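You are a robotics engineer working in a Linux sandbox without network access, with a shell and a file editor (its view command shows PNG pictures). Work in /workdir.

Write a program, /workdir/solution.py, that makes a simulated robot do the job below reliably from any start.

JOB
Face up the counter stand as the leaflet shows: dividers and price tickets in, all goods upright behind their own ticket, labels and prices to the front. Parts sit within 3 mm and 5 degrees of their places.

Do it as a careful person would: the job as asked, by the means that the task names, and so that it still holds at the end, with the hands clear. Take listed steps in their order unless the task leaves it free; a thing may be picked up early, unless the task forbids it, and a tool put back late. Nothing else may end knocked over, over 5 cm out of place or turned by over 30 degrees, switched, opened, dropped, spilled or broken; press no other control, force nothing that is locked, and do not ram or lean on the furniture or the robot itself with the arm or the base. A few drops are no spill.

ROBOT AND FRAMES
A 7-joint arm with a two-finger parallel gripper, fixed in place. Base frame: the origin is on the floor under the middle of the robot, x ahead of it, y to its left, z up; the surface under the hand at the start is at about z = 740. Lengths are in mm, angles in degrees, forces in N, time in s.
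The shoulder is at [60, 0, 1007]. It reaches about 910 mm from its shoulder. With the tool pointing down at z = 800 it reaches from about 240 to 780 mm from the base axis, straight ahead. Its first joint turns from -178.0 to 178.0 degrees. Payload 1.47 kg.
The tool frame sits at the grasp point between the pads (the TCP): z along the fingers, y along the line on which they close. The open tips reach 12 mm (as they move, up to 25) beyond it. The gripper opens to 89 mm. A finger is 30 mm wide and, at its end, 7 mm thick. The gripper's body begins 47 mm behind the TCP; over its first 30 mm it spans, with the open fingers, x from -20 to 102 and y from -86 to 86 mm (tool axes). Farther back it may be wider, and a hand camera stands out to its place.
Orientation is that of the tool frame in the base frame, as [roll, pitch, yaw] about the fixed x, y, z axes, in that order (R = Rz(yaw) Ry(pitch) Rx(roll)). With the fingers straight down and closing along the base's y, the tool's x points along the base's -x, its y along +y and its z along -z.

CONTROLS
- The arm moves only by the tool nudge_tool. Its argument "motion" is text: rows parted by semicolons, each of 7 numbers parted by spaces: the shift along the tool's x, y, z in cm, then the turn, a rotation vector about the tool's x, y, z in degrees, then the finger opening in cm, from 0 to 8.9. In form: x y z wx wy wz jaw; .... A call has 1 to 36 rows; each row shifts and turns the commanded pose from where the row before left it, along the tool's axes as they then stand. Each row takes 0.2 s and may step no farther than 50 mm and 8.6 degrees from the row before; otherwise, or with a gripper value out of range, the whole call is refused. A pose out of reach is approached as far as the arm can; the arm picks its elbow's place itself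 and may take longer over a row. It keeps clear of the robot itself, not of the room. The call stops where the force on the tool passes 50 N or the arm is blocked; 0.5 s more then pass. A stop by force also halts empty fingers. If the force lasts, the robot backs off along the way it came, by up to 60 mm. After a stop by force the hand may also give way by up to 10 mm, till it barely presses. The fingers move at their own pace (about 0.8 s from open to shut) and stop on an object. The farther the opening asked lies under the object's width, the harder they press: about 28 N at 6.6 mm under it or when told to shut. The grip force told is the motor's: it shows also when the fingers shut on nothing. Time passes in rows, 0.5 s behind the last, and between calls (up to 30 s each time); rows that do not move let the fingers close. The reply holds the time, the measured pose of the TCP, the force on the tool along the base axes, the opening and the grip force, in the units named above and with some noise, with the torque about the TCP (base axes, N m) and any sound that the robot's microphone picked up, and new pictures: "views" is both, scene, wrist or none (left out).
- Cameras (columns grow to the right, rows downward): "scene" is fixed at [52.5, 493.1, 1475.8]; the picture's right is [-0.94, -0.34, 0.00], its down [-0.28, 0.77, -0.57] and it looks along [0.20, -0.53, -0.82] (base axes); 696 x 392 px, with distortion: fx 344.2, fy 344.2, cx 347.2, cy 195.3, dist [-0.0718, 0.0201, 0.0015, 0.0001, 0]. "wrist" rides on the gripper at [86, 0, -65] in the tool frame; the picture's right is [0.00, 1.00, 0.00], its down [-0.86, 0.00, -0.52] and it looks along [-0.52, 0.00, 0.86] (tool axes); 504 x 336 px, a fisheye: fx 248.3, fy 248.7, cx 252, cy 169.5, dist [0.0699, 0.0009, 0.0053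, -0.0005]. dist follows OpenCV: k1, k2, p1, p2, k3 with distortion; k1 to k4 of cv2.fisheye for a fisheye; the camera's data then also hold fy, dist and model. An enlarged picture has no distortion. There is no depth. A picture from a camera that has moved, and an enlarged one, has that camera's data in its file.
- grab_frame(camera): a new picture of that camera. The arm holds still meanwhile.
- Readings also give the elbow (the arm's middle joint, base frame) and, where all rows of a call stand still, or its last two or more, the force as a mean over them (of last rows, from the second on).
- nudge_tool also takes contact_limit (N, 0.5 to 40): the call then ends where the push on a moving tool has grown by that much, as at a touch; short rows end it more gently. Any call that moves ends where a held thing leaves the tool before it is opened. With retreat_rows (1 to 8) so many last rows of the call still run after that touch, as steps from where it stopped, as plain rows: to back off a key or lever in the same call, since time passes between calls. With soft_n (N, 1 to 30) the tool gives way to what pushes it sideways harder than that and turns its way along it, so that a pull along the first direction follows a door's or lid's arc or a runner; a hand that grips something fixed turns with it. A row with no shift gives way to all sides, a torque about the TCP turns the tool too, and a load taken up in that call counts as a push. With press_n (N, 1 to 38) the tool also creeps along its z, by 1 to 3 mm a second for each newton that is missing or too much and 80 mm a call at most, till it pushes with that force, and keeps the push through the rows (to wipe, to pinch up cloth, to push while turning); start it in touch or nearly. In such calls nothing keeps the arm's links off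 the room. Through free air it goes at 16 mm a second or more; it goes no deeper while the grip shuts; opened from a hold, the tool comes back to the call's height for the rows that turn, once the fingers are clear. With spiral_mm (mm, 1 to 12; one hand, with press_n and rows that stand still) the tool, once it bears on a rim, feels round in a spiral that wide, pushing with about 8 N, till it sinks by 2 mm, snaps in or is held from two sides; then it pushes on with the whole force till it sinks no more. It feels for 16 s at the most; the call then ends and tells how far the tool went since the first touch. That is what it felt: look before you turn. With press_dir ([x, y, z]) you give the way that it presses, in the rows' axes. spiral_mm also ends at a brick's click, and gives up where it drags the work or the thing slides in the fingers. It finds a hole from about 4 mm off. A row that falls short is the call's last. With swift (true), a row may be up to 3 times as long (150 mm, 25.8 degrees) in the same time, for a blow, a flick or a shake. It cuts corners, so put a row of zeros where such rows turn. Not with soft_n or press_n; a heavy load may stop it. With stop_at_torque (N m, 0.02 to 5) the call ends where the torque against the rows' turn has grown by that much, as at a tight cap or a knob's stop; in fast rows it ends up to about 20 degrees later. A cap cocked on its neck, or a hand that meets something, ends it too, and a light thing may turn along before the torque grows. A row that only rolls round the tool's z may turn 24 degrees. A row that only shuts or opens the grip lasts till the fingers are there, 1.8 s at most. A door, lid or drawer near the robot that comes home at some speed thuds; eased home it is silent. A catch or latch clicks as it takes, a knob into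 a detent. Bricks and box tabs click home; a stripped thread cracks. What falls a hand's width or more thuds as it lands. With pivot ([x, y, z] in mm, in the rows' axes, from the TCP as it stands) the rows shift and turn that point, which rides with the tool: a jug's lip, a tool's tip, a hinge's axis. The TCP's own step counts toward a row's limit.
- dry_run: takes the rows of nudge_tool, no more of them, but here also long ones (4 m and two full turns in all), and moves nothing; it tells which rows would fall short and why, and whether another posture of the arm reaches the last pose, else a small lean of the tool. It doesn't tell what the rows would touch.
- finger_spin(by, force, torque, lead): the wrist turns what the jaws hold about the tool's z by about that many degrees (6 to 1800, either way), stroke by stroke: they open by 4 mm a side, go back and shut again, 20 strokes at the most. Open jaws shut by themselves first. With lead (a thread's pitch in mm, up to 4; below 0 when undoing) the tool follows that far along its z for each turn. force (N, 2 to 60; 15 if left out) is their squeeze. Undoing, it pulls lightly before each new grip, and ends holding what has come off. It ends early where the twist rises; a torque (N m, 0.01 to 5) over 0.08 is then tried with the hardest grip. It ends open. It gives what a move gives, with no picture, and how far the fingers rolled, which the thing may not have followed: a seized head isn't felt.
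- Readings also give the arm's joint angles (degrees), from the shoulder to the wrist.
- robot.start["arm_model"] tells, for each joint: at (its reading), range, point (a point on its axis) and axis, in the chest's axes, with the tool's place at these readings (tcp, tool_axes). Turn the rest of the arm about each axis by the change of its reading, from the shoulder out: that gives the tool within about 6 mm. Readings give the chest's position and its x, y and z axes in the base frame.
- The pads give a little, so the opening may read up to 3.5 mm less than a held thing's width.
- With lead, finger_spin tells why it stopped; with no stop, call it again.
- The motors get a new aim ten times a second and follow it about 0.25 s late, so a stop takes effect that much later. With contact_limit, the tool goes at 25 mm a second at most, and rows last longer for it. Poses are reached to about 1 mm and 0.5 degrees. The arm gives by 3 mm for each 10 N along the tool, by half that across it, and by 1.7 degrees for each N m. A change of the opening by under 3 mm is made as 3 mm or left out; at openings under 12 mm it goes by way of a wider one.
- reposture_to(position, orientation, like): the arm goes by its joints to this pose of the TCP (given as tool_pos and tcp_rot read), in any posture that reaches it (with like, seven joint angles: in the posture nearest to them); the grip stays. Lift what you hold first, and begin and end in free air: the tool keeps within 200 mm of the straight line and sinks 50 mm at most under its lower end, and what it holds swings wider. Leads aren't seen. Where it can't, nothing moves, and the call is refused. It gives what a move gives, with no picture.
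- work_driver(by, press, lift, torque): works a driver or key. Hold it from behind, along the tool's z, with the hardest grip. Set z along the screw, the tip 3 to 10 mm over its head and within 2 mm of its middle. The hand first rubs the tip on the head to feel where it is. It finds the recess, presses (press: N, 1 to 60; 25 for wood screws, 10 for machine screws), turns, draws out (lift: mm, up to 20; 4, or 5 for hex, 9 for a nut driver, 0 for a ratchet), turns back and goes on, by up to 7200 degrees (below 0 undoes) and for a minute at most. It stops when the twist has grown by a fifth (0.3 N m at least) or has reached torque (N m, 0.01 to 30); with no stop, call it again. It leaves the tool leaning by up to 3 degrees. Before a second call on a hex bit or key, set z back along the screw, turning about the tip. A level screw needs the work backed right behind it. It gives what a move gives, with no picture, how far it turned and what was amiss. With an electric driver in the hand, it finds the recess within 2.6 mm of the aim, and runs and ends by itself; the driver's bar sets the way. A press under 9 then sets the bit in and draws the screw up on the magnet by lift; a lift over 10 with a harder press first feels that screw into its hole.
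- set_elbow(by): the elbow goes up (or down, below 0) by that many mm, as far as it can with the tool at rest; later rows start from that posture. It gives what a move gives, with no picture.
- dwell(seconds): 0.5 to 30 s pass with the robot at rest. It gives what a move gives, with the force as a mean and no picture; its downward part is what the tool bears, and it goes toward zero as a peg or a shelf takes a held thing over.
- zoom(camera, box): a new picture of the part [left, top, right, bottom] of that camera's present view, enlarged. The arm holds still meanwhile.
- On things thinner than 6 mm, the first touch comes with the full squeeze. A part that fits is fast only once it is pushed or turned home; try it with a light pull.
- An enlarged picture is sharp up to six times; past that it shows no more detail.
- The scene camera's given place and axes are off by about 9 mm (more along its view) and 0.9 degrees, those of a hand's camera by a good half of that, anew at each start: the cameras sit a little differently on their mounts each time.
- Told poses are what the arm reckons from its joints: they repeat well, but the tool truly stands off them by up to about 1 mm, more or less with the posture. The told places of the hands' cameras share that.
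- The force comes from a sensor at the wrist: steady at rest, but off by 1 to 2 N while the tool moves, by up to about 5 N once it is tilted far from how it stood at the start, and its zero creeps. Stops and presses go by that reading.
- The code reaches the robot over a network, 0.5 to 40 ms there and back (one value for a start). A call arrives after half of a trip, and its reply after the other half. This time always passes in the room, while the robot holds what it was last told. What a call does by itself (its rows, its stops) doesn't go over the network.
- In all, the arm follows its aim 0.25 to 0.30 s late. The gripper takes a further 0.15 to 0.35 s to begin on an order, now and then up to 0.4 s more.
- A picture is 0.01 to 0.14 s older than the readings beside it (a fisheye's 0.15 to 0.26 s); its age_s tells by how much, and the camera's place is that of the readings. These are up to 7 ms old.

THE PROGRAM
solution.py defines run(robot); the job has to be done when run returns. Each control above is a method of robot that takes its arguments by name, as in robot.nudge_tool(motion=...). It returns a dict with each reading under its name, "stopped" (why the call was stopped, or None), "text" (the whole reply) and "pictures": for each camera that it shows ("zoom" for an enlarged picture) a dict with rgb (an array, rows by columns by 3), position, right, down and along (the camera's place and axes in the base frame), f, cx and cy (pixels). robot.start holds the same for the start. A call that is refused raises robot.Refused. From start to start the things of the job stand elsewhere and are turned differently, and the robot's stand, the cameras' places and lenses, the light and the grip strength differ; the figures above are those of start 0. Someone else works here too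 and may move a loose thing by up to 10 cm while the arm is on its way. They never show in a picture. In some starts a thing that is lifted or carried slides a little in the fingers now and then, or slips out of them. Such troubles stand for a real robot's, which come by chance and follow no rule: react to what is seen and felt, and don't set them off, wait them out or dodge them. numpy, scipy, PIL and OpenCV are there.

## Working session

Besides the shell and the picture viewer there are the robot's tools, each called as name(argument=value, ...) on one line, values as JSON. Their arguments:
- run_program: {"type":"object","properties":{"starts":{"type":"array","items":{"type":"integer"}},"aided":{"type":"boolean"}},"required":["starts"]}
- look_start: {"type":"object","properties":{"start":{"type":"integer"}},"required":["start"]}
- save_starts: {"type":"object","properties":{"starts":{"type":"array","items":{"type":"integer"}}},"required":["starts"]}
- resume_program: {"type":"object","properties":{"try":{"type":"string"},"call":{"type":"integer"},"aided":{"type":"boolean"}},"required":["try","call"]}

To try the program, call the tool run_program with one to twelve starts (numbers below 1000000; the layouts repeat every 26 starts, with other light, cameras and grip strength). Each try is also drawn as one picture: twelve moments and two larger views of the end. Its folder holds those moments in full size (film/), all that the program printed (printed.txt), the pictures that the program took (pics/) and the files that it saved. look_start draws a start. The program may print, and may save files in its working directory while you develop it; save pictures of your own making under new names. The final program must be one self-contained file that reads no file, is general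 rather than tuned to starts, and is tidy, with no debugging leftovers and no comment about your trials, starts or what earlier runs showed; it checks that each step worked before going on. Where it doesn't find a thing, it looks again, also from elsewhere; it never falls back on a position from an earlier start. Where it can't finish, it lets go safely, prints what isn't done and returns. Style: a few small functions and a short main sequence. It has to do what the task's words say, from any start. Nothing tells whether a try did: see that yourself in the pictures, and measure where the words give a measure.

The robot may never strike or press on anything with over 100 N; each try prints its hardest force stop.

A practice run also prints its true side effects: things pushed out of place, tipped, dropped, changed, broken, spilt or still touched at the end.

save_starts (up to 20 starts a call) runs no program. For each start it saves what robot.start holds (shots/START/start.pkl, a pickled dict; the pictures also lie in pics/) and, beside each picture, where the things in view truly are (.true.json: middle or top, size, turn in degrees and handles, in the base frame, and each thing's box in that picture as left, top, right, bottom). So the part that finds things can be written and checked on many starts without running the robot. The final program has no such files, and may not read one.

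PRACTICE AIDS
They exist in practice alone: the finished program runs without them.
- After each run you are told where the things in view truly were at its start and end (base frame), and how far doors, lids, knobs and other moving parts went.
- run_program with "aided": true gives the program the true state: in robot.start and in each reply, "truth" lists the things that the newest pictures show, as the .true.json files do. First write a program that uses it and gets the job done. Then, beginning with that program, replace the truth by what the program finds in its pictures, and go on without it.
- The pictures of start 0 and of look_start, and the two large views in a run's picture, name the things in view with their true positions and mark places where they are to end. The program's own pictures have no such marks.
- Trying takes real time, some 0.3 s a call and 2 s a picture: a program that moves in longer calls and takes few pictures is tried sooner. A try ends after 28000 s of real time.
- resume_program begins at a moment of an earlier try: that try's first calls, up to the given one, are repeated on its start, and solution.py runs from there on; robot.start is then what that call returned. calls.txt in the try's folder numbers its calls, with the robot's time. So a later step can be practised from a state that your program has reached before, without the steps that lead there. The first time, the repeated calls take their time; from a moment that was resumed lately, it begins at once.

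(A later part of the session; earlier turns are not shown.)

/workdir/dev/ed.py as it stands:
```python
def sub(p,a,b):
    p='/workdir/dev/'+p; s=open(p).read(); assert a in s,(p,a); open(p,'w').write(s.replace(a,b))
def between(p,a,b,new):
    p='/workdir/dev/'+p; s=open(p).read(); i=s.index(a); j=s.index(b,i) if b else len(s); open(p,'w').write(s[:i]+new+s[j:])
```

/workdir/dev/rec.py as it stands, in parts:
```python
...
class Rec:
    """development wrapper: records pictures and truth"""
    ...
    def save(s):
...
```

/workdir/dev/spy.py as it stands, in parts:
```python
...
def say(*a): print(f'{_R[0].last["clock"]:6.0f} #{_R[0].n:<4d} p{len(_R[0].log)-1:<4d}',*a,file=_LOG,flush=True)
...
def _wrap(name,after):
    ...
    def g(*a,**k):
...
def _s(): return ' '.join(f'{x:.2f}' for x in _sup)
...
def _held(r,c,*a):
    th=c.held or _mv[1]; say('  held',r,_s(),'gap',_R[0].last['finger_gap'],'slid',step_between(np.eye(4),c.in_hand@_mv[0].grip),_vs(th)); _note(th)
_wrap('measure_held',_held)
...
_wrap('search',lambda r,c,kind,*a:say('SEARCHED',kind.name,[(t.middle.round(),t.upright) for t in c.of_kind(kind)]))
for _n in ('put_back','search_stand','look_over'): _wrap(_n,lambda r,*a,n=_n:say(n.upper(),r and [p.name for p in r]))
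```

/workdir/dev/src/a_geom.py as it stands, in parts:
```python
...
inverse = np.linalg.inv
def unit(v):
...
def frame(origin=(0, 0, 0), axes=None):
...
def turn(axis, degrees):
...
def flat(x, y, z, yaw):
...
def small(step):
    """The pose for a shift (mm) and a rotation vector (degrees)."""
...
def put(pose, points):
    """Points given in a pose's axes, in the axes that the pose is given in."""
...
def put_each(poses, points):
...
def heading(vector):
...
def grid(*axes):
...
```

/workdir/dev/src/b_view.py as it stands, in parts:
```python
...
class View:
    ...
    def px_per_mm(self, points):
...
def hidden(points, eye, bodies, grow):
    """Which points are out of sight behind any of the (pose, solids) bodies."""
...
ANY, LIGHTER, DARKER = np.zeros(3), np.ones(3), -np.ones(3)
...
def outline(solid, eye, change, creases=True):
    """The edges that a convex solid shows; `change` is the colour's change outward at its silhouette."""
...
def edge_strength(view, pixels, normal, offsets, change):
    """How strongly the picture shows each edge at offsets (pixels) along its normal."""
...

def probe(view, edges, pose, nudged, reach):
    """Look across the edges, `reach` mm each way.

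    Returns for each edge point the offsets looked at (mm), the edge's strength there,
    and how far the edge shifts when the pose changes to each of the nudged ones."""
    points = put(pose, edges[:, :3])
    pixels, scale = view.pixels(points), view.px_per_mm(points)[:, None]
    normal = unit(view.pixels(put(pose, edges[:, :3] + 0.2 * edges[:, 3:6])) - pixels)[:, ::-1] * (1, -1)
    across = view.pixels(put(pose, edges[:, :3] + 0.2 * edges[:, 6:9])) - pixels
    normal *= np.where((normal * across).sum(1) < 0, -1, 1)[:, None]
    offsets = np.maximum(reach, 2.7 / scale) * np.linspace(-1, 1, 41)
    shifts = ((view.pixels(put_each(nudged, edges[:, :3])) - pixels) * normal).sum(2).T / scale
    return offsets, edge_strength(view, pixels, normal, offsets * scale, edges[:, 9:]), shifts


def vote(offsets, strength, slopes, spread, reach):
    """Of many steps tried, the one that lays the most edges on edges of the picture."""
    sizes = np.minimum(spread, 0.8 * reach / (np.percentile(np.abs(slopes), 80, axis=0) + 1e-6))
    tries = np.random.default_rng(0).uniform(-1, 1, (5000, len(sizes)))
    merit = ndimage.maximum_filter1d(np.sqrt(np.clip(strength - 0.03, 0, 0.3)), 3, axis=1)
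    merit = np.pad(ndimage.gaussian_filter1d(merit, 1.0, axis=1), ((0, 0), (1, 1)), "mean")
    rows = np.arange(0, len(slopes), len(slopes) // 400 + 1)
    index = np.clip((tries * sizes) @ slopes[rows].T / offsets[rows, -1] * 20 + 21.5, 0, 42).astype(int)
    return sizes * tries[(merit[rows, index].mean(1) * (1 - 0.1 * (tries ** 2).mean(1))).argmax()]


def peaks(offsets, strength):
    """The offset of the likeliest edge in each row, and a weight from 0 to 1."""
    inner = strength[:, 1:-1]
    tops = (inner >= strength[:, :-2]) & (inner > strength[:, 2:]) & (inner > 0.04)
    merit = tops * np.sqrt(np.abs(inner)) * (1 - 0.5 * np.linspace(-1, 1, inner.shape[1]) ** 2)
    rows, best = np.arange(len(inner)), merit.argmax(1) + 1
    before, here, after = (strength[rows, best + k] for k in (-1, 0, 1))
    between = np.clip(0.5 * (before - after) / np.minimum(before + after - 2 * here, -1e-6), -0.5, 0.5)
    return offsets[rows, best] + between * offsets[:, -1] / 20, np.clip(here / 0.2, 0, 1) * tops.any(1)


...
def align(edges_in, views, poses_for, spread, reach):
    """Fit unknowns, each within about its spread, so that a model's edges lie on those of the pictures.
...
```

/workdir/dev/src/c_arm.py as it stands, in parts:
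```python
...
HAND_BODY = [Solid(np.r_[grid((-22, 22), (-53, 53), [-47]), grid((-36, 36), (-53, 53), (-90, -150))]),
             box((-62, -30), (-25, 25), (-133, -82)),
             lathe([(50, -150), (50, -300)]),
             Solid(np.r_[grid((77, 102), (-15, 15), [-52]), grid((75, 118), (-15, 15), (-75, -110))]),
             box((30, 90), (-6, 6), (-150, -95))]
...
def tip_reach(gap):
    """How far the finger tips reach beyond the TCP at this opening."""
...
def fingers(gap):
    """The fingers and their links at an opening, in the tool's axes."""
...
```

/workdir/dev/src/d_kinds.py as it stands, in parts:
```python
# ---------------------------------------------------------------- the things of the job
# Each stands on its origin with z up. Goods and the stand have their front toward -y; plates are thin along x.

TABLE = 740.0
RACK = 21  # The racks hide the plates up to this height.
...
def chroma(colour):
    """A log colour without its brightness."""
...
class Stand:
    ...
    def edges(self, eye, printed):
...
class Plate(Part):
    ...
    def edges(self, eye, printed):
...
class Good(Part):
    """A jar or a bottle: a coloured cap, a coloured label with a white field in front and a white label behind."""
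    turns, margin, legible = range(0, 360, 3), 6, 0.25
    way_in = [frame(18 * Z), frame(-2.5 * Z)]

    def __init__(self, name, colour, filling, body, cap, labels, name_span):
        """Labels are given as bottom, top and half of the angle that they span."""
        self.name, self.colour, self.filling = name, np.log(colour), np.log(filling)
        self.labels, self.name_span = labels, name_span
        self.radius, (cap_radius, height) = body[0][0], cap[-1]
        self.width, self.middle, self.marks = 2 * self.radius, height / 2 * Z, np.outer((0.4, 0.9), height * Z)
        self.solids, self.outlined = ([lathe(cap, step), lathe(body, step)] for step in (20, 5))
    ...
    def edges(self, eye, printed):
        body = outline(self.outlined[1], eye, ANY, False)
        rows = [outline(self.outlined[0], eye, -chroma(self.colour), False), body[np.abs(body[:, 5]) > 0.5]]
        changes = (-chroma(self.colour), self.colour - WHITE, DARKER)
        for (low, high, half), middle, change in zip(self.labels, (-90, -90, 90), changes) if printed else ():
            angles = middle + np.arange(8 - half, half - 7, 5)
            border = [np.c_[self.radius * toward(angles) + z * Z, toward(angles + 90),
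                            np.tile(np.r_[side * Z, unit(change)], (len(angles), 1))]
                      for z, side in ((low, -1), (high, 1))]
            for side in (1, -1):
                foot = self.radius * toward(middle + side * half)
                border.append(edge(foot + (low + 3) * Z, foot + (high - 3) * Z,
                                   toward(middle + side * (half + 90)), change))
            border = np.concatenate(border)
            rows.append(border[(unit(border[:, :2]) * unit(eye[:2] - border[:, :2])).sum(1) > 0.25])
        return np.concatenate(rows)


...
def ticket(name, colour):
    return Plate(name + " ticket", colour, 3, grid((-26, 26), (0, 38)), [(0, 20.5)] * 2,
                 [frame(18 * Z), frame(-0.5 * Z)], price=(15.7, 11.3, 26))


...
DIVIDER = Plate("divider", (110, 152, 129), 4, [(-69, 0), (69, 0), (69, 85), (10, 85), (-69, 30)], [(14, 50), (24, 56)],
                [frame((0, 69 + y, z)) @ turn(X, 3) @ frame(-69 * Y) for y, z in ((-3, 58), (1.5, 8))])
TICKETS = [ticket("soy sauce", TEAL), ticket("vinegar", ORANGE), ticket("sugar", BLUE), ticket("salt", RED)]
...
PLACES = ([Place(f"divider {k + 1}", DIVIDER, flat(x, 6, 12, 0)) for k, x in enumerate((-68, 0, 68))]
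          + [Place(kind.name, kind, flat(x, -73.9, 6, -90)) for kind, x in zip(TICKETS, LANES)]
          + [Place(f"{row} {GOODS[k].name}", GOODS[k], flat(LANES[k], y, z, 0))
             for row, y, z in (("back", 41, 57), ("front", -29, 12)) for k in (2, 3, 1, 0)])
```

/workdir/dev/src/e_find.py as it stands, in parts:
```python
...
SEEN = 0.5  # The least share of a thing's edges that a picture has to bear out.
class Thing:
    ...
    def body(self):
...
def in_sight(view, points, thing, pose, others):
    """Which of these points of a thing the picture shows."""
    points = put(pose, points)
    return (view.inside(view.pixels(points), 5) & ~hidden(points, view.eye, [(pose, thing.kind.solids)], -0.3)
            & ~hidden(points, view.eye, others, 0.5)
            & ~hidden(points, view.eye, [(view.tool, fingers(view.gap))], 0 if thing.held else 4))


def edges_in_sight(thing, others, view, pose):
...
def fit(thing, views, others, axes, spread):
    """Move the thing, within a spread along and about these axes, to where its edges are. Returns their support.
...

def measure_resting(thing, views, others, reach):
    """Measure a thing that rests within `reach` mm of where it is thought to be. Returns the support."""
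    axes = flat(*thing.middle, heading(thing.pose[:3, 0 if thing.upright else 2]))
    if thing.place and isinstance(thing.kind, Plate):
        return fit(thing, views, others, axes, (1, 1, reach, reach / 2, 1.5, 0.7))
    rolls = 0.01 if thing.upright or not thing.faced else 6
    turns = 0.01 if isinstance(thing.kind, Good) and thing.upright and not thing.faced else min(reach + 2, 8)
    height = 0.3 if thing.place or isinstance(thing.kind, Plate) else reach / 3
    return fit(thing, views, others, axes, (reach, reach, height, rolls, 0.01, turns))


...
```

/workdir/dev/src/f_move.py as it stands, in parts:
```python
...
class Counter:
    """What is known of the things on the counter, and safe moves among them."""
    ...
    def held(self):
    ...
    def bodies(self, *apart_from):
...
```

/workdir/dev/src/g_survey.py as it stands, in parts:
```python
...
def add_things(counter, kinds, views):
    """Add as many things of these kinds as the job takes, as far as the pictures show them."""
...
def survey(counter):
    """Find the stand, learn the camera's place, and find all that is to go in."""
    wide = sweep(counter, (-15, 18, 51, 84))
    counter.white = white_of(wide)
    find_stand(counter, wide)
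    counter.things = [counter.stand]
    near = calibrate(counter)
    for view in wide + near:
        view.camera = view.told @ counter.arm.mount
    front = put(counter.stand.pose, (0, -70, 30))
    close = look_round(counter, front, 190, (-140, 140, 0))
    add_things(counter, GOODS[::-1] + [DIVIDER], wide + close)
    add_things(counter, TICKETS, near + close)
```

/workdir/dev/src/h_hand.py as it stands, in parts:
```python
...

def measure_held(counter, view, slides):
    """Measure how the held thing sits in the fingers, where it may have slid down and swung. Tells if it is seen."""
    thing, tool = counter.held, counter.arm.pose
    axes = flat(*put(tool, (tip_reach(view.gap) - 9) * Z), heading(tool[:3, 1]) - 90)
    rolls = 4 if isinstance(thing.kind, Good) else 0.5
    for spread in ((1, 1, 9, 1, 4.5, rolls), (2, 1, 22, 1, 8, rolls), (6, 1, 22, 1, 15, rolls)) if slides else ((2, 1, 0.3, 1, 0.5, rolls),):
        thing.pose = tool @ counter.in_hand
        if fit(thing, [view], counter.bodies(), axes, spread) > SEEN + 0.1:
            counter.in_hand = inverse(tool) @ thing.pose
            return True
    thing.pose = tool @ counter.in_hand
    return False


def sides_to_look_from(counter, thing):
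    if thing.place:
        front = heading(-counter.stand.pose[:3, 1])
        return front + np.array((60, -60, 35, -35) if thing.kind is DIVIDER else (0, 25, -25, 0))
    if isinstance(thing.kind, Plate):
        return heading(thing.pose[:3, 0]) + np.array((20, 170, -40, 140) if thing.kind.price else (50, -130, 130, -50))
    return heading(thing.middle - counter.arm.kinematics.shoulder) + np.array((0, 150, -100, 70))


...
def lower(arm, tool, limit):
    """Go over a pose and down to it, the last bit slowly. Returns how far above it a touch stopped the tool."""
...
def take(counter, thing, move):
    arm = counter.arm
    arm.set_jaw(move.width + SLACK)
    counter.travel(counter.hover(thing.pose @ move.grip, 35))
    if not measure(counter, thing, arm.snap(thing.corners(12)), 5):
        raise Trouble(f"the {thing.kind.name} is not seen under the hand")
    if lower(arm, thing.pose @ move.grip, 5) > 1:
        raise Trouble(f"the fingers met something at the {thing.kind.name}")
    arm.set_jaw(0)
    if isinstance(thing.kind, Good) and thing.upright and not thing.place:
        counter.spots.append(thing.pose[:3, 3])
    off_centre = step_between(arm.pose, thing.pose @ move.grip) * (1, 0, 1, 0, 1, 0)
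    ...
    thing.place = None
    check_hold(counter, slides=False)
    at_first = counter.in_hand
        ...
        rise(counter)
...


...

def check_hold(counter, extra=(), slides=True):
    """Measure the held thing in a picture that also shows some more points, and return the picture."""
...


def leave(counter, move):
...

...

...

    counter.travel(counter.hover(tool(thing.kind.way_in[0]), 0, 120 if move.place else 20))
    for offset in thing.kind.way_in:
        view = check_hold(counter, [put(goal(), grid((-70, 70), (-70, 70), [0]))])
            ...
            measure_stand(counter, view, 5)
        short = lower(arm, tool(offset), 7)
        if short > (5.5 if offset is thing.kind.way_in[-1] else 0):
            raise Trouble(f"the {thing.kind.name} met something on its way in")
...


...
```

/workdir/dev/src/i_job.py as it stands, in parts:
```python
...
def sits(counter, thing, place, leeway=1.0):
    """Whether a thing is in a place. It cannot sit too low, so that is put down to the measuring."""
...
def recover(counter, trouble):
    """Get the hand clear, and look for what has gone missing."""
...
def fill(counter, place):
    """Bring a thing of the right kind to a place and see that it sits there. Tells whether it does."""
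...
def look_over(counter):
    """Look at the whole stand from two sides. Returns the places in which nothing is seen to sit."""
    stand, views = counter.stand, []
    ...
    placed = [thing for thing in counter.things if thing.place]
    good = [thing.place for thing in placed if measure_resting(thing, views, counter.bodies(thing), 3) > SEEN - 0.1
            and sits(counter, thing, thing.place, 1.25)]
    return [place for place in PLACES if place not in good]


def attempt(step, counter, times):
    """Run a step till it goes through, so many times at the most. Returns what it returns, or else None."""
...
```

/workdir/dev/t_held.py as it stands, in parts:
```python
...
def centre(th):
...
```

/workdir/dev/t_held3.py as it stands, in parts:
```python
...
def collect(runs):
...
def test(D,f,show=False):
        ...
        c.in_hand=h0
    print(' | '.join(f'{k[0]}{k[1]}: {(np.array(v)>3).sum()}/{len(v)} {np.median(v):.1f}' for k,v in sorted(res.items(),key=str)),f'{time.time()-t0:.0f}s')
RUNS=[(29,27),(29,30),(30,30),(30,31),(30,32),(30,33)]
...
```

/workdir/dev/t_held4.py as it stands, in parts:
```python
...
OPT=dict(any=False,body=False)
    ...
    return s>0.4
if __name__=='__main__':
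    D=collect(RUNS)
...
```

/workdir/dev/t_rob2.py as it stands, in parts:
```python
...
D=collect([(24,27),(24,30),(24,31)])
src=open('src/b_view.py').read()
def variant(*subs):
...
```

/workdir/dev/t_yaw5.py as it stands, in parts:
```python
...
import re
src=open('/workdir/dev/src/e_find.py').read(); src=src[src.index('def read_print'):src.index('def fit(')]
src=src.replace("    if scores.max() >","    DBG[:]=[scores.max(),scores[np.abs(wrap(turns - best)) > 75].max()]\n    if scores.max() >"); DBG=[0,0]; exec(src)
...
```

View /workdir/dev/a.png

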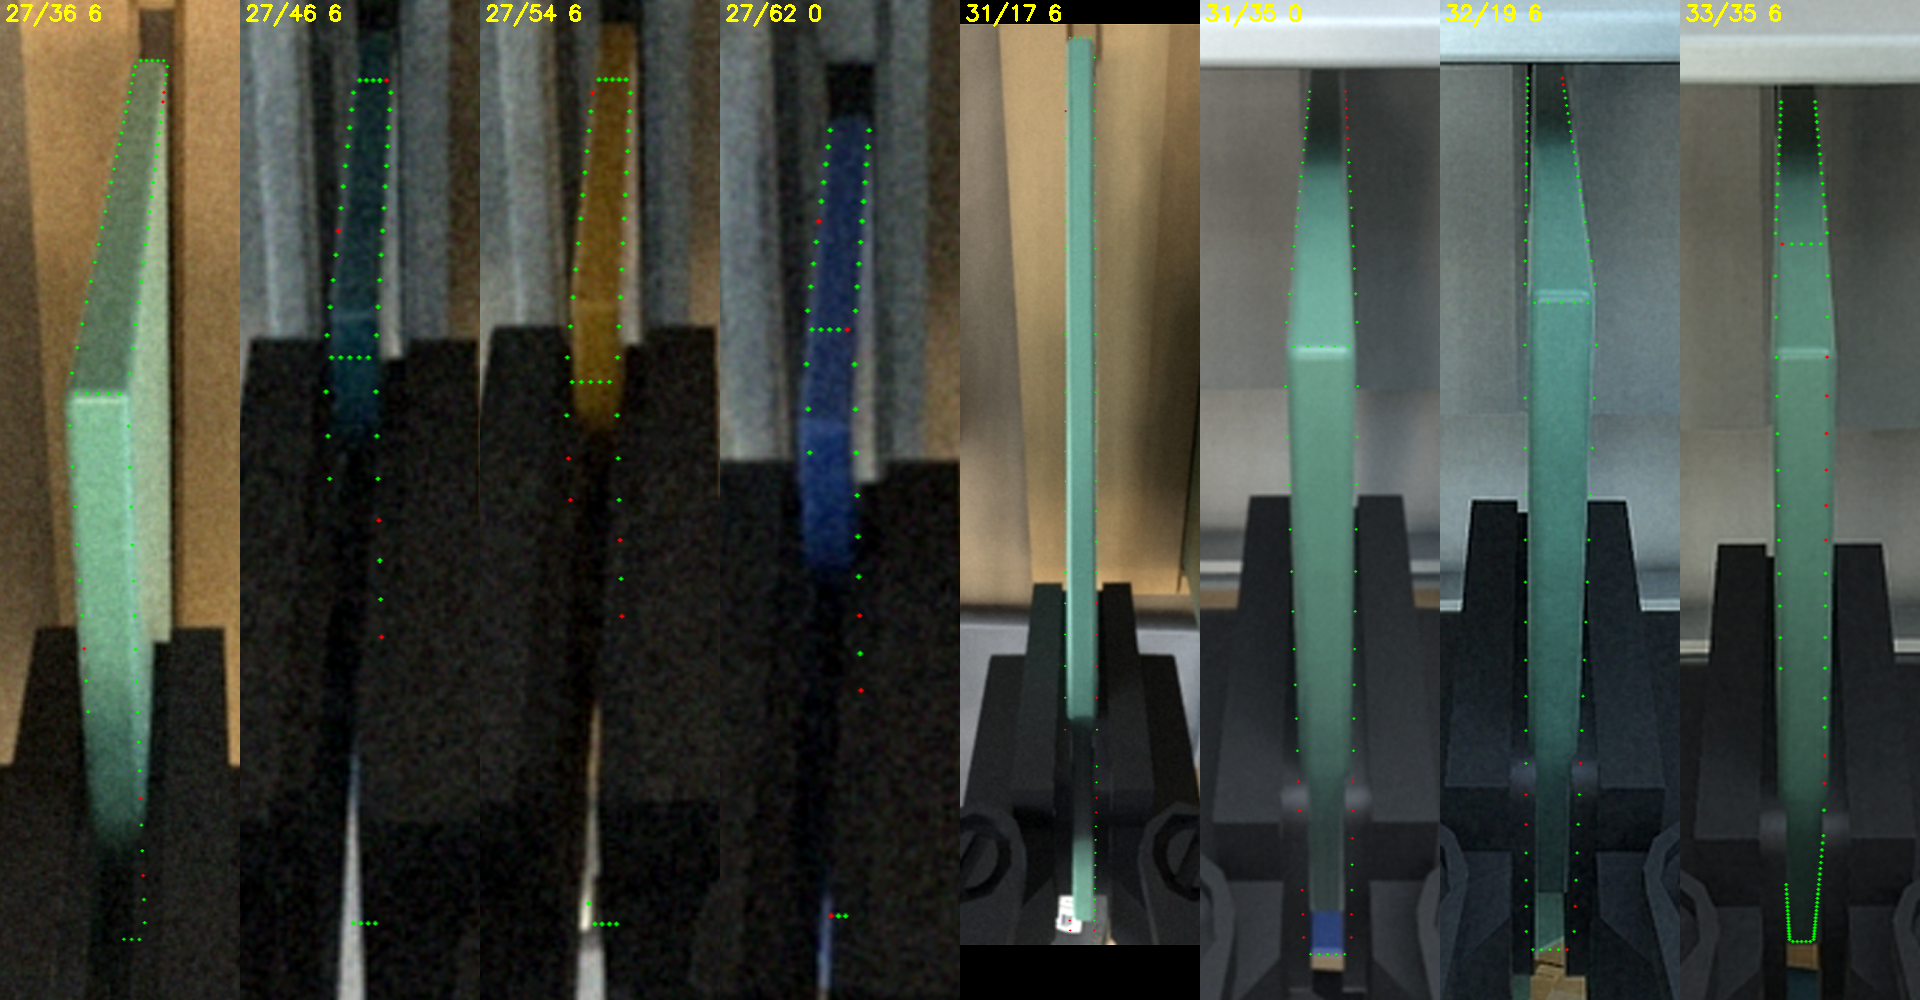

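```bash
cd /workdir/dev; cat > t_held7.py <<'E'
from t_held4 import *
def strengths(view,edges,pose,poses,half=0.3):
    points = put(pose, edges[:, :3])
    pixels, scale = view.pixels(points), view.px_per_mm(points)[:, None]
    normal = unit(view.pixels(put(pose, edges[:, :3] + 0.2 * edges[:, 3:6])) - pixels)[:, ::-1] * (1, -1)
    across = view.pixels(put(pose, edges[:, :3] + 0.2 * edges[:, 6:9])) - pixels
    normal *= np.where((normal * across).sum(1) < 0, -1, 1)[:, None]
    shifts = ((view.pixels(put_each(poses, edges[:, :3])) - pixels) * normal).sum(2).T / scale
    offsets=np.linspace(-24,24,161)+0*scale
    return edge_strength(view,pixels,normal,offsets*scale,edges[:,9:]),shifts
def mh2(counter,view,slides,bonus=0.04,cap=0.4,sw=0.45,tol=3,sp=0.004):
    thing, tool = counter.held, counter.arm.pose
    OPT['any']=isinstance(thing.kind,Good) and ANYG
    rolls = 4 if isinstance(thing.kind, Good) else 0.5
    axes = flat(*put(tool, (tip_reach(view.gap) - 9) * Z), heading(tool[:3, 1]) - 90)
    pose=tool@counter.in_hand
    steps=grid(np.arange(-1,22,0.5),np.arange(-9,9.1,0.5)); k=sw if thing.kind is DIVIDER else 0.15
    steps=steps[np.abs(steps[:,1])<=0.6+k*np.abs(steps[:,0])]
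    poses=np.array([axes@small([0,0,-d,0,a,0])@inverse(axes)@pose for d,a in steps])
    E=edges_in_sight(thing,counter.bodies(),view,pose)
    S,sh=strengths(view,E,pose,poses)
    m=ndimage.gaussian_filter1d(ndimage.maximum_filter1d(np.sqrt(np.clip(S-0.03,0,cap)),tol,axis=1),1.0,axis=1)
    m=np.take_along_axis(m,np.clip(sh/0.3+80.5,0,160).astype(int),1); w=sh.std(1)**2
    merit=w@m/w.sum()-bonus*np.clip(steps[:,0]/2,0,1)-0.001*steps[:,0]-sp*np.abs(steps[:,1])
    thing.pose=poses[merit.argmax()]; DBG[:]=[steps[merit.argmax()],merit.max(),merit[(steps==0).all(1)]]
    if REFINE:
        st,s=align(functools.partial(edges_in_sight,thing,counter.bodies()),[view],lambda s:[axes@small(s)@inverse(axes)@thing.pose],(0.5,1,1,1,0.5,rolls),0)
        thing.pose=axes@small(st)@inverse(axes)@thing.pose
    counter.in_hand=inverse(tool)@thing.pose
    return True
DBG=[]; ANYG=True; REFINE=True
def test(D,f,show=False):
    rng=np.random.default_rng(0); res={}; t0=time.time()
    for lab,c,view,t,e0 in D:
        th=c.held; h0=c.in_hand; tool=c.arm.pose
        for d in (0,4,9,17) if e0<2.5 else (0,):
            axes=flat(*put(tool,(tip_reach(view.gap)-9)*Z),heading(tool[:3,1])-90); k=0.4 if th.kind is DIVIDER else 0.1
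            c.in_hand=inverse(tool)@axes@small(np.r_[rng.uniform(-.05,.05)*d,0,d,0,rng.uniform(-k,k)*d,0])@inverse(axes)@tool@h0
            ok=f(c,view,True); e=np.linalg.norm(centre(th)-t['centre']); key=(type(th.kind).__name__[0]+('t' if 'ticket' in th.kind.name else ''),d if e0<2.5 else 'real')
            res.setdefault(key,[]).append(e)
            if show and e>3: print(lab,th.kind.name,d,round(e0,1),(centre(th)-t['centre'])@axes[:3,:3],DBG[0],np.round(DBG[1],2),DBG[2].round(2).tolist())
        c.in_hand=h0
    print(' | '.join(f'{k[0]}{k[1]}: {(np.array(v)>3).sum()}/{len(v)} {np.median(v):.1f}' for k,v in sorted(res.items(),key=str)),f'{time.time()-t0:.0f}s')
if __name__=='__main__':
    D=[d for d in collect(RUNS) if not (d[0].startswith('31/') and int(d[0][3:])>58) and (sys.argv[2] in type(d[1].held.kind).__name__)]; OPT['body']=True
    for o in eval(sys.argv[1]):
        print(o); test(D,lambda c,v,s:mh2(c,v,s,**o),len(sys.argv)>3)
E
export OMP_NUM_THREADS=1 OPENBLAS_NUM_THREADS=1; (python t_held7.py "[{},dict(cap=0.8),dict(bonus=0.02),dict(tol=1),dict(tol=5)]" Plate > o1.txt &  python t_held7.py "[{},dict(bonus=0.02)]" Good > o2.txt; wait); cat o1.txt o2.txt
```

```text
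{}
Preal: 0/6 1.5 | P0: 0/46 1.0 | P17: 18/46 2.4 | P4: 6/46 1.3 | P9: 8/46 1.2 | Ptreal: 0/1 0.8 | Pt0: 0/57 1.0 | Pt17: 7/57 1.2 | Pt4: 0/57 1.1 | Pt9: 5/57 1.1 12s
{'cap': 0.8}
Preal: 0/6 1.5 | P0: 0/46 1.0 | P17: 19/46 2.5 | P4: 6/46 1.3 | P9: 9/46 1.2 | Ptreal: 0/1 0.8 | Pt0: 0/57 1.0 | Pt17: 5/57 1.2 | Pt4: 0/57 1.1 | Pt9: 4/57 1.1 12s
{'bonus': 0.02}
Preal: 0/6 1.5 | P0: 0/46 1.0 | P17: 17/46 2.3 | P4: 6/46 1.3 | P9: 6/46 1.2 | Ptreal: 0/1 0.8 | Pt0: 0/57 1.0 | Pt17: 7/57 1.2 | Pt4: 0/57 1.1 | Pt9: 3/57 1.1 12s
{'tol': 1}
Preal: 0/6 1.5 | P0: 0/46 1.0 | P17: 17/46 2.4 | P4: 7/46 1.3 | P9: 8/46 1.2 | Ptreal: 0/1 0.8 | Pt0: 0/57 1.0 | Pt17: 7/57 1.2 | Pt4: 0/57 1.1 | Pt9: 5/57 1.1 11s
{'tol': 5}
Preal: 0/6 1.5 | P0: 0/46 1.0 | P17: 18/46 2.1 | P4: 7/46 1.2 | P9: 7/46 1.2 | Ptreal: 0/1 0.8 | Pt0: 0/57 1.0 | Pt17: 7/57 1.1 | Pt4: 0/57 1.0 | Pt9: 3/57 1.1 12s
{}
Greal: 0/6 1.9 | G0: 0/120 1.0 | G17: 7/120 1.1 | G4: 1/120 1.0 | G9: 1/120 1.1 21s
{'bonus': 0.02}
Greal: 0/6 1.9 | G0: 0/120 1.0 | G17: 6/120 1.1 | G4: 1/120 1.0 | G9: 1/120 1.1 20s
```

```bash
cd /workdir/dev; export OMP_NUM_THREADS=1 OPENBLAS_NUM_THREADS=1; (python t_held7.py "[dict(bonus=0.02,cap=0.6)]" Plate 1 > o1.txt &  python t_held7.py "[dict(bonus=0.02,cap=0.6)]" Good 1 > o2.txt; wait); cat o1.txt o2.txt
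```

```text
{'bonus': 0.02, 'cap': 0.6}
27/29 divider 17 0.9 [-3. -0.  9.] [9.5 0. ] 0.08 [0.03]
27/37 divider 17 2.0 [ 3.8 -1.7  3. ] [15.5 -5.5] 0.23 [0.2]
27/54 vinegar ticket 9 1.8 [-1.4  0.2  9.7] [0.5 0.5] 0.31 [0.28]
27/70 salt ticket 9 1.5 [-0.4  0.8  7.5] [0.  0.5] 0.3 [0.25]
27/70 salt ticket 17 1.5 [0.4 0.8 7.2] [8.5 1.5] 0.28 [0.2]
27/71 salt ticket 17 1.3 [-1.7  0.9 11.3] [ 5. -1.] 0.31 [0.16]
27/73 salt ticket 17 1.2 [-1.7 -0.3  3.1] [13.  1.] 0.26 [0.15]
27/74 salt ticket 17 1.4 [-1.9  0.2  7.6] [8.5 1. ] 0.27 [0.14]
30/17 divider 9 0.8 [-2.5 -0.7  4.4] [6. 0.] 0.35 [0.04]
30/17 divider 17 0.8 [-1.2 -0.7 -3.3] [20. -6.] 0.18 [0.12]
30/58 divider 17 1.5 [-1.2 -0.7  6.1] [10.5 -3. ] 0.31 [0.11]
30/19 divider 17 1.2 [-2.3 -1.6  3.3] [14.5 -4. ] 0.06 [0.01]
30/26 divider 17 1.1 [-0.4 -1.2 17.2] [-1.  1.] 0.33 [0.23]
30/35 divider 4 1.5 [0.8 1.2 4.7] [0.5 0.5] 0.37 [0.36]
30/35 divider 9 1.5 [1.1 1.1 5.7] [ 5.5 -3. ] 0.41 [0.03]
30/35 divider 17 1.5 [-0.8  0.8  6.8] [11.5 -5. ] 0.43 [0.04]
30/58 sugar ticket 17 1.3 [ 2.1 -0.5 13.9] [ 3.  -0.5] 0.6 [0.12]
31/17 divider 4 1.3 [ 1.  -0.2  3.5] [-0.5  0. ] 0.44 [0.44]
31/17 divider 17 1.3 [ 0.2 -0.2  8.6] [9. 0.] 0.35 [0.25]
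31/18 divider 4 1.2 [0.1 0.1 4.7] [-1.  1.] 0.27 [0.05]
31/18 divider 17 1.2 [ 0.4 -0.  17.1] [-1.  0.] 0.22 [0.22]
31/19 divider 4 1.5 [1.2 0.2 4.5] [-1.  1.] 0.24 [0.07]
31/19 divider 9 1.5 [  1.9   0.3 -14.5] [21. -9.] 0.04 [0.0]
31/19 divider 17 1.5 [-1.1  0.1  3.2] [15.5  0. ] 0.09 [0.0]
31/25 divider 17 0.9 [-0.3 -0.6 16.2] [-1.  1.] 0.51 [0.23]
31/34 divider 17 1.4 [ 0.3 -0.  -5.8] [21.5  6. ] 0.46 [0.14]
31/35 divider 4 1.3 [-1.1 -0.6  3.4] [ 1.5 -1. ] 0.33 [0.02]
31/35 divider 9 1.3 [-0.8 -0.6  4.3] [ 6.  -1.5] 0.42 [0.01]
31/35 divider 17 1.3 [-0.3 -0.8 11. ] [7.5 0. ] 0.43 [0.06]
31/58 sugar ticket 9 0.8 [-0.4  0.6  8.5] [0.  0.5] 0.62 [0.62]
31/58 sugar ticket 17 0.8 [0.  0.6 8.3] [8.  0.5] 0.6 [0.08]
32/19 divider 4 1.3 [ 1.3 -0.9  4.7] [-1. -1.] 0.36 [0.13]
32/19 divider 9 1.3 [ 1.2 -0.9  6.4] [ 2.5 -1. ] 0.37 [0.09]
32/19 divider 17 1.3 [ 0.7 -0.9  6.1] [10.5 -3. ] 0.33 [0.05]
32/35 divider 9 1.1 [ 0.1 -0.6  9.3] [-1. -1.] 0.54 [0.34]
32/35 divider 17 1.1 [-0.4 -0.6  5.8] [9.  2.5] 0.58 [0.19]
32/42 soy sauce ticket 17 1.0 [-1.  -0.5  2.9] [13.  -2.5] 0.39 [0.11]
33/34 divider 9 0.8 [ 0.7 -0.4  3.1] [ 6. -1.] 0.35 [0.06]
33/34 divider 17 0.8 [-1.5 -0.5  3.8] [13.  -3.5] 0.4 [0.16]
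33/35 divider 17 0.8 [ 2.6 -0.3 15.7] [ 3.5 -2. ] 0.55 [0.03]
Preal: 0/6 1.5 | P0: 0/46 1.0 | P17: 17/46 2.4 | P4: 6/46 1.3 | P9: 7/46 1.2 | Ptreal: 0/1 0.8 | Pt0: 0/57 1.0 | Pt17: 7/57 1.2 | Pt4: 0/57 1.1 | Pt9: 3/57 1.1 12s
{'bonus': 0.02, 'cap': 0.6}
30/137 soy sauce bottle 4 0.9 [ 0.5 -0.3 -4.3] [8.5 1. ] 0.58 [0.32]
32/131 vinegar bottle 17 1.6 [-2.4  0.5  9.5] [6.5 0.5] 0.53 [0.39]
33/97 soy sauce bottle 17 0.4 [-0.5  0.  10.3] [ 6.5 -0.5] 0.47 [0.41]
33/137 soy sauce bottle 17 1.2 [ 2.9  0.2 -1.5] [18.5  3. ] 0.65 [0.17]
Greal: 0/6 1.9 | G0: 0/120 1.0 | G17: 3/120 1.1 | G4: 1/120 1.0 | G9: 0/120 1.1 21s
```

```bash
cd /workdir/dev; python - <<'E'
from ed import *
sub('src/b_view.py','def probe(view, edges, pose, nudged, reach):','def probe(view, edges, pose, nudged, reach, count=41):')
sub('src/b_view.py','np.linspace(-1, 1, 41)','np.linspace(-1, 1, count)')
between('src/b_view.py','def vote(','def peaks(','''def merits(offsets, strength, shifts):
    """For each edge point and each of its shifts, how well the picture shows an edge there."""
    merit = ndimage.maximum_filter1d(np.sqrt(np.clip(strength - 0.03, 0, 0.3)), 3, axis=1)
    merit = np.pad(ndimage.gaussian_filter1d(merit, 1.0, axis=1), ((0, 0), (1, 1)), "mean")
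    index = (shifts / offsets[:, -1:] + 1) * (offsets.shape[1] // 2) + 1.5
    return np.take_along_axis(merit, np.clip(index, 0, offsets.shape[1] + 1).astype(int), 1)


def vote(offsets, strength, slopes, spread, reach):
    """Of many steps tried, the one that lays the most edges on edges of the picture."""
    sizes = np.minimum(spread, 0.8 * reach / (np.percentile(np.abs(slopes), 80, axis=0) + 1e-6))
    tries = np.random.default_rng(0).uniform(-1, 1, (5000, len(sizes)))
    some = slice(None, None, len(slopes) // 400 + 1)
    merit = merits(offsets[some], strength[some], slopes[some] @ (tries * sizes).T).mean(0)
    return sizes * tries[(merit * (1 - 0.1 * (tries ** 2).mean(1))).argmax()]


''')
sub('src/e_find.py','''            & ~hidden(points, view.eye, [(view.tool, fingers(view.gap))], 0 if thing.held else 4))''','''            & ~hidden(points, view.eye, [(view.tool, fingers(view.gap) + HAND_BODY[:1])], 0 if thing.held else 4))''')
sub('src/e_find.py','''def measure_resting(''','''def slide(thing, view, others, axes):
    """Let a held thing slide down, and swing about the y of these axes, as far as the picture suggests."""
    edges = edges_in_sight(thing, others, view, thing.pose)
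    drops, swings = grid(np.arange(-1, 22, 0.5), np.arange(-9, 9.1, 0.5)).T
    likely = np.abs(swings) <= 0.6 + np.abs(drops) * (0.45 if thing.kind is DIVIDER else 0.15)
    drops, swings = drops[likely], swings[likely]
    poses = np.array([axes @ small([0, 0, -drop, 0, swing, 0]) @ inverse(axes) @ thing.pose
                      for drop, swing in zip(drops, swings)])
    if len(edges):
        offsets, strength, shifts = probe(view, edges, thing.pose, poses, 24, 161)
        merit = np.average(merits(offsets, strength, shifts), 0, shifts.var(1))
        thing.pose = poses[np.argmax(merit - 0.01 * np.clip(drops, 0, 2) - 0.001 * drops - 0.004 * np.abs(swings))]


def measure_resting(''')
between('src/h_hand.py','def measure_held(','def sides_to_look_from','''def measure_held(counter, view, lifted):
    """Measure how the held thing sits in the fingers. Once it is lifted, it may have slid down."""
    thing, tool, others = counter.held, counter.arm.pose, counter.bodies()
    axes = flat(*put(tool, (tip_reach(view.gap) - 9) * Z), heading(tool[:3, 1]) - 90)
    thing.pose = tool @ counter.in_hand
    if lifted:
        slide(thing, view, others, axes)
    along, down = (0.5, 1) if lifted else (2, 0.3)
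    fit(thing, [view], others, axes, (along, 1, down, 1, 0.5, 4 if isinstance(thing.kind, Good) else 0.5))
    counter.in_hand = inverse(tool) @ thing.pose


''')
sub('src/h_hand.py','check_hold(counter, slides=False)','check_hold(counter, lifted=False)')
sub('src/h_hand.py','def check_hold(counter, extra=(), slides=True):','def check_hold(counter, extra=(), lifted=True):')
sub('src/h_hand.py','measure_held(counter, view, slides)','measure_held(counter, view, lifted)')
E
cat dl.py | head -20
cat > t_held8.py <<'E'
from t_held7 import *
g['in_sight']=_in
D=[d for d in collect(RUNS) if not (d[0].startswith('31/') and int(d[0][3:])>58)]
if sys.argv[1]=='1':
    def f(c,v,s):
        OPT['any']=isinstance(c.held.kind,Good); measure_held(c,v,s)
else: f=measure_held
test(D,f)
E
export OMP_NUM_THREADS=1 OPENBLAS_NUM_THREADS=1; (python t_held8.py 0 > o1.txt &  python t_held8.py 1 > o2.txt; wait); cat o1.txt o2.txt
```

```text
import glob,pickle,sys,os,time,json
for _f in sorted(glob.glob('/workdir/dev/src/*.py')):
    exec(compile(open(_f).read(),_f,'exec'))
from mont import mont,load,bgr
np.set_printoptions(precision=2,suppress=True,linewidth=170)
def draw(v,P,col=(0,0,255),im=None,k=2):
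    if im is None:
        im=np.clip(v.rgb[...,::-1]*235/np.percentile(v.rgb,99),0,255).astype(np.uint8)
        im=cv2.resize(im,None,fx=k,fy=k,interpolation=cv2.INTER_CUBIC)
    if len(P):
        uv=v.pixels(P) if P.shape[1]==3 else P
        for u in uv:
            if np.abs(u).max()<5000: cv2.circle(im,tuple(int(round(((c+.5)*k-.5)*16)) for c in u),18,col,-1,cv2.LINE_AA,4)
    return im
_vi=View.__init__
def _init(self,p,m,g): _vi(self,p,m,g); self.rgb=p['rgb'].astype(np.float32)
View.__init__=_initTraceback (most recent call last):
  File "/workdir/dev/t_held8.py", line 2, in <module>
    g['in_sight']=_in
                  ^^^
NameError: name '_in' is not defined. Did you mean: 'bin'?
Traceback (most recent call last):
  File "/workdir/dev/t_held8.py", line 2, in <module>
    g['in_sight']=_in
                  ^^^
NameError: name '_in' is not defined. Did you mean: 'bin'?
```

```bash
cd /workdir/dev; sed -i "s/^g\['in_sight'\]=_in//" t_held8.py; export OMP_NUM_THREADS=1 OPENBLAS_NUM_THREADS=1; (python t_held8.py 0 > o1.txt &  python t_held8.py 1 > o2.txt; wait); cat o1.txt o2.txt
```

```text
Greal: 0/6 1.9 | G0: 0/120 1.0 | G17: 9/120 1.2 | G4: 0/120 1.0 | G9: 5/120 1.1 | Preal: 0/6 1.5 | P0: 0/46 1.0 | P17: 23/46 3.0 | P4: 7/46 1.3 | P9: 6/46 1.2 | Ptreal: 0/1 0.8 | Pt0: 0/57 1.0 | Pt17: 7/57 1.5 | Pt4: 0/57 1.0 | Pt9: 4/57 1.1 46s
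Greal: 0/6 1.9 | G0: 0/120 1.0 | G17: 4/120 1.1 | G4: 0/120 1.0 | G9: 1/120 1.0 | Preal: 0/6 1.5 | P0: 0/46 1.0 | P17: 23/46 3.0 | P4: 7/46 1.3 | P9: 6/46 1.2 | Ptreal: 0/1 0.8 | Pt0: 0/57 1.0 | Pt17: 7/57 1.5 | Pt4: 0/57 1.0 | Pt9: 4/57 1.1 47s
```

```bash
cd /workdir; grep -h "lower" runs/029*/log.txt runs/030*/log.txt | grep -v "lower 0.0" | sed 's/  */ /g' | cut -c1-110 | awk 'NR%2==0' | head -50; sed -n '/PLAN sugar ticket/,$p' runs/030_start31/log.txt | grep -E "lower|!!" | sed 's/  */ /g' | cut -c1-110 | head -20
```

```text
 637 #436 p90 lower 4.6 off [ 1. -0.7 -4.6] [ 0.2 -0.1 -0.1] F [-0.3 -0.4 0.6] stopped in row 6: the force on 
 390 #269 p59 lower 17.6 off [ -0.4 0.2 -17.6] [-0.3 -0.1 -0.1] F [-0.4 -0.5 0.6] stopped in row 4: the force 
 417 #283 p62 lower 15.9 off [ -1.7 0.6 -15.8] [-0.1 0.1 -0. ] F [-0.4 -0.8 1. ] stopped in row 4: the force o
 443 #299 p65 lower 13.2 off [ -2.7 -0.3 -12.9] [-0.1 0.3 -0.4] F [-0.8 -0.9 1.7] stopped in row 9: the force 
 829 #565 p124 lower 2.8 off [-2. -1.2 -2. ] [-0. -0.2 0.4] F [ 0.1 -1.2 -2.8] stopped in row 7: the force on 
 369 #255 p55 lower 0.0 off [-0. -0.3 0.3] [-0. -0. -0.2] F [-0.5 -0.4 0.2] 
 388 #267 p58 lower 0.0 off [ 0.4 0.2 -3.3] [-0.1 -0.5 -0.2] F [-1.6 -2.1 6.1] 
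 390 #269 p59 lower 17.6 off [ -0.4 0.2 -17.6] [-0.3 -0.1 -0.1] F [-0.4 -0.5 0.6] stopped in row 4: the force 
 390 #269 p59 !! leave the sugar ticket met something on its way in 
 402 #275 p60 lower 3.7 off [ 0.7 0.5 -3.8] [-0. -0. -0.] F [-0.4 -0.7 0.6] stopped in row 5: the force on the
 402 #275 p60 !! leave the sugar ticket met something on its way in 
 415 #281 p61 lower 0.0 off [-0.1 -0.1 -0. ] [ 0. -0. -0.1] F [-0.2 -0.3 1. ] 
 417 #283 p62 lower 15.9 off [ -1.7 0.6 -15.8] [-0.1 0.1 -0. ] F [-0.4 -0.8 1. ] stopped in row 4: the force o
 417 #283 p62 !! leave the sugar ticket met something on its way in 
 430 #289 p63 lower 0.0 off [-0. 0.3 -0.4] [ 0. 0.2 -0.2] F [-0.1 -0.4 0.4] 
 432 #291 p64 lower 10.7 off [ -2.8 -0.4 -10.3] [-0.5 -0.2 0.1] F [-0.2 -0.7 1. ] stopped in row 4: the force 
 432 #291 p64 !! leave the sugar ticket met something on its way in 
 443 #299 p65 lower 13.2 off [ -2.7 -0.3 -12.9] [-0.1 0.3 -0.4] F [-0.8 -0.9 1.7] stopped in row 9: the force 
 469 #317 p68 !! inspect the sugar ticket is not where it was 0.25
 505 #339 p73 !! inspect the sugar ticket is not where it was 0.41
 520 #349 p75 !! inspect the sugar ticket is not where it was 0.26
 530 #357 p77 !! inspect the sugar ticket is not where it was 0.14
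 540 #365 p79 !! inspect the sugar ticket is not where it was 0.04
 570 #385 p84 !! inspect the sugar ticket is not where it was 0.18
 581 #393 p86 !! inspect the sugar ticket is not where it was 0.03
```

```bash
cd /workdir/dev; python - <<'E'
from ed import *
sub('src/d_kinds.py','''        rows = [outline(self.outlined[0], eye, -chroma(self.colour), False), body[np.abs(body[:, 5]) > 0.5]]''',
'''        cap = outline(self.outlined[0], eye, ANY if printed else -chroma(self.colour), False)
        rows = [cap, body[np.abs(body[:, 5]) > 0.5]]''')
sub('src/d_kinds.py','''    way_in = [frame(18 * Z), frame(-2.5 * Z)]''','''    way_in = [(frame(18 * Z), 0), (frame(-2.5 * Z), 8)]''')
sub('src/d_kinds.py','''[frame(18 * Z), frame(-0.5 * Z)], price''','''[(frame(18 * Z), 0), (frame(-0.5 * Z), 5.5)], price''')
sub('src/d_kinds.py','''                [frame((0, 69 + y, z)) @ turn(X, 3) @ frame(-69 * Y) for y, z in ((-3, 58), (1.5, 8))])''',
'''                [(frame((0, 69 + y, z)) @ turn(X, 3) @ frame(-69 * Y), short)
                 for y, z, short in ((-3, 58, 0), (1.5, 8, 22))])''')
sub('src/d_kinds.py','''plates are thin along x.
''','''plates are thin along x.
# A way in is a list of poses, relative to the place, each with how far short of it a touch may end the move.
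''')
sub('src/h_hand.py','tool(thing.kind.way_in[0])','tool(thing.kind.way_in[0][0])')
sub('src/h_hand.py','for offset in thing.kind.way_in:','for offset, short in thing.kind.way_in:')
sub('src/h_hand.py','''        short = lower(arm, tool(offset), 7)
        if short > (5.5 if offset is thing.kind.way_in[-1] else 0):''','''        if lower(arm, tool(offset), 7) > short:''')
between('src/i_job.py','def attempt(',None,'''def attempt(step, counter):
    """Run a step till it goes through, recovering from each trouble. Returns what it returns, or else None."""
    trouble = None
    for _ in range(4):
        try:
            recover(counter, trouble)
            return step(counter)
        except Trouble as new:
            print(new)
            trouble = new


def run(robot):
    counter, undone = Counter(robot), PLACES
    for _ in range(3 if attempt(survey, counter) else 0):
        for place in undone:
            fill(counter, place)
        if counter.held:
            attempt(put_back, counter)
        seen = attempt(look_over, counter) or []
        undone = [place for place in PLACES if place not in seen]
        if not undone:
            break
    print("Not done: " + ", ".join(place.name for place in undone) if undone else "The stand is faced up.")
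''')
sub('src/i_job.py','Returns the places in which nothing is seen to sit.','Returns the places in which a thing is seen to sit.')
sub('src/i_job.py','''    good = [thing.place for thing in placed if measure_resting(thing, views, counter.bodies(thing), 3) > SEEN - 0.1
            and sits(counter, thing, thing.place, 1.25)]
    return [place for place in PLACES if place not in good]
''','''    return [thing.place for thing in placed if measure_resting(thing, views, counter.bodies(thing), 3) > SEEN - 0.1
            and sits(counter, thing, thing.place, 1.25)]
''')
sub('src/g_survey.py','''    """Find the stand, learn the camera's place, and find all that is to go in."""
''','''    """Find the stand, learn the camera's place, and find all that is to go in. Returns the things."""
''')
sub('src/g_survey.py','''    add_things(counter, TICKETS, near + close)
''','''    add_things(counter, TICKETS, near + close)
    return counter.things
''')
sub('spy.py','''say('  held',r,_s()''','''say('  held',_s()''')
sub('spy.py','''for _n in ('put_back','search_stand','look_over'): _wrap(_n,lambda r,*a,n=_n:say(n.upper(),r and [p.name for p in r]))''',
'''for _n in ('put_back','search_stand','look_over'): _wrap(_n,lambda r,*a,n=_n:say(n.upper(),r and [p.name for p in PLACES if p not in r]))
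def _surveyed(r,c):
    _R[0].log[0]['mount']=c.arm.mount; _R[0].log[0]['white']=c.white
    say('SURVEY',len(r)); _R[0].log[0]['survey']=[(t.kind.name,t.pose.copy()) for t in r]
_wrap('survey',_surveyed)''')
E
cat > xu.py <<'E'
_run=run
def run(robot):
    robot=Rec(robot); _R[0]=robot
    try: _run(robot)
    except Exception: print(traceback.format_exc()[-900:])
    robot.save()
E
sh mk.sh xu; python t_rob.py "[(30,32),(29,27)]" | tail -8; ls /workdir/runs/030_start32; cat /workdir/runs/030_start32/printed.txt; tail -5 /workdir/runs/030_start32/log.txt
```

```text
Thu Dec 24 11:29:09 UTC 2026
32 46 vinegar ticket 8 False  0.51/3.3 0.50/3.3 0.53/3.3
32 150 soy sauce bottle 8 False  0.96/3.2 0.97/2.8 0.94/3.6
27 65 salt ticket 8 False  0.52/2.0 0.61/4.2 0.59/2.1
27 125 vinegar bottle 8 False  0.77/2.6 0.75/0.5 0.80/2.4
bad 8 of 336 support pct [0.69, 0.75, 0.82] err [0.91, 1.62, 2.63] 15s
false: over 0.5 11 of 112 [0.28, 0.5, 0.72]
calls.txt
film
film.png
log.pkl
log.txt
pics
printed.txt
solution.py
  1216 #802  p166  SITS soy sauce ticket True [-0.6 -0.2 -1.3  0.  -0.7 -0.3]
  1216 #802  p166  SITS vinegar ticket True [-1.1 -0.5 -0.3 -0.7  0.2 -0.4]
  1216 #802  p166  SITS sugar ticket True [-1.2 -0.2 -0.8  0.2 -0.1  0. ]
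  1216 #802  p166  SITS salt ticket True [-0.4 -0.5 -1.3 -0.5  0.6 -0.1]
  1216 #802  p166  LOOK_OVER []
```

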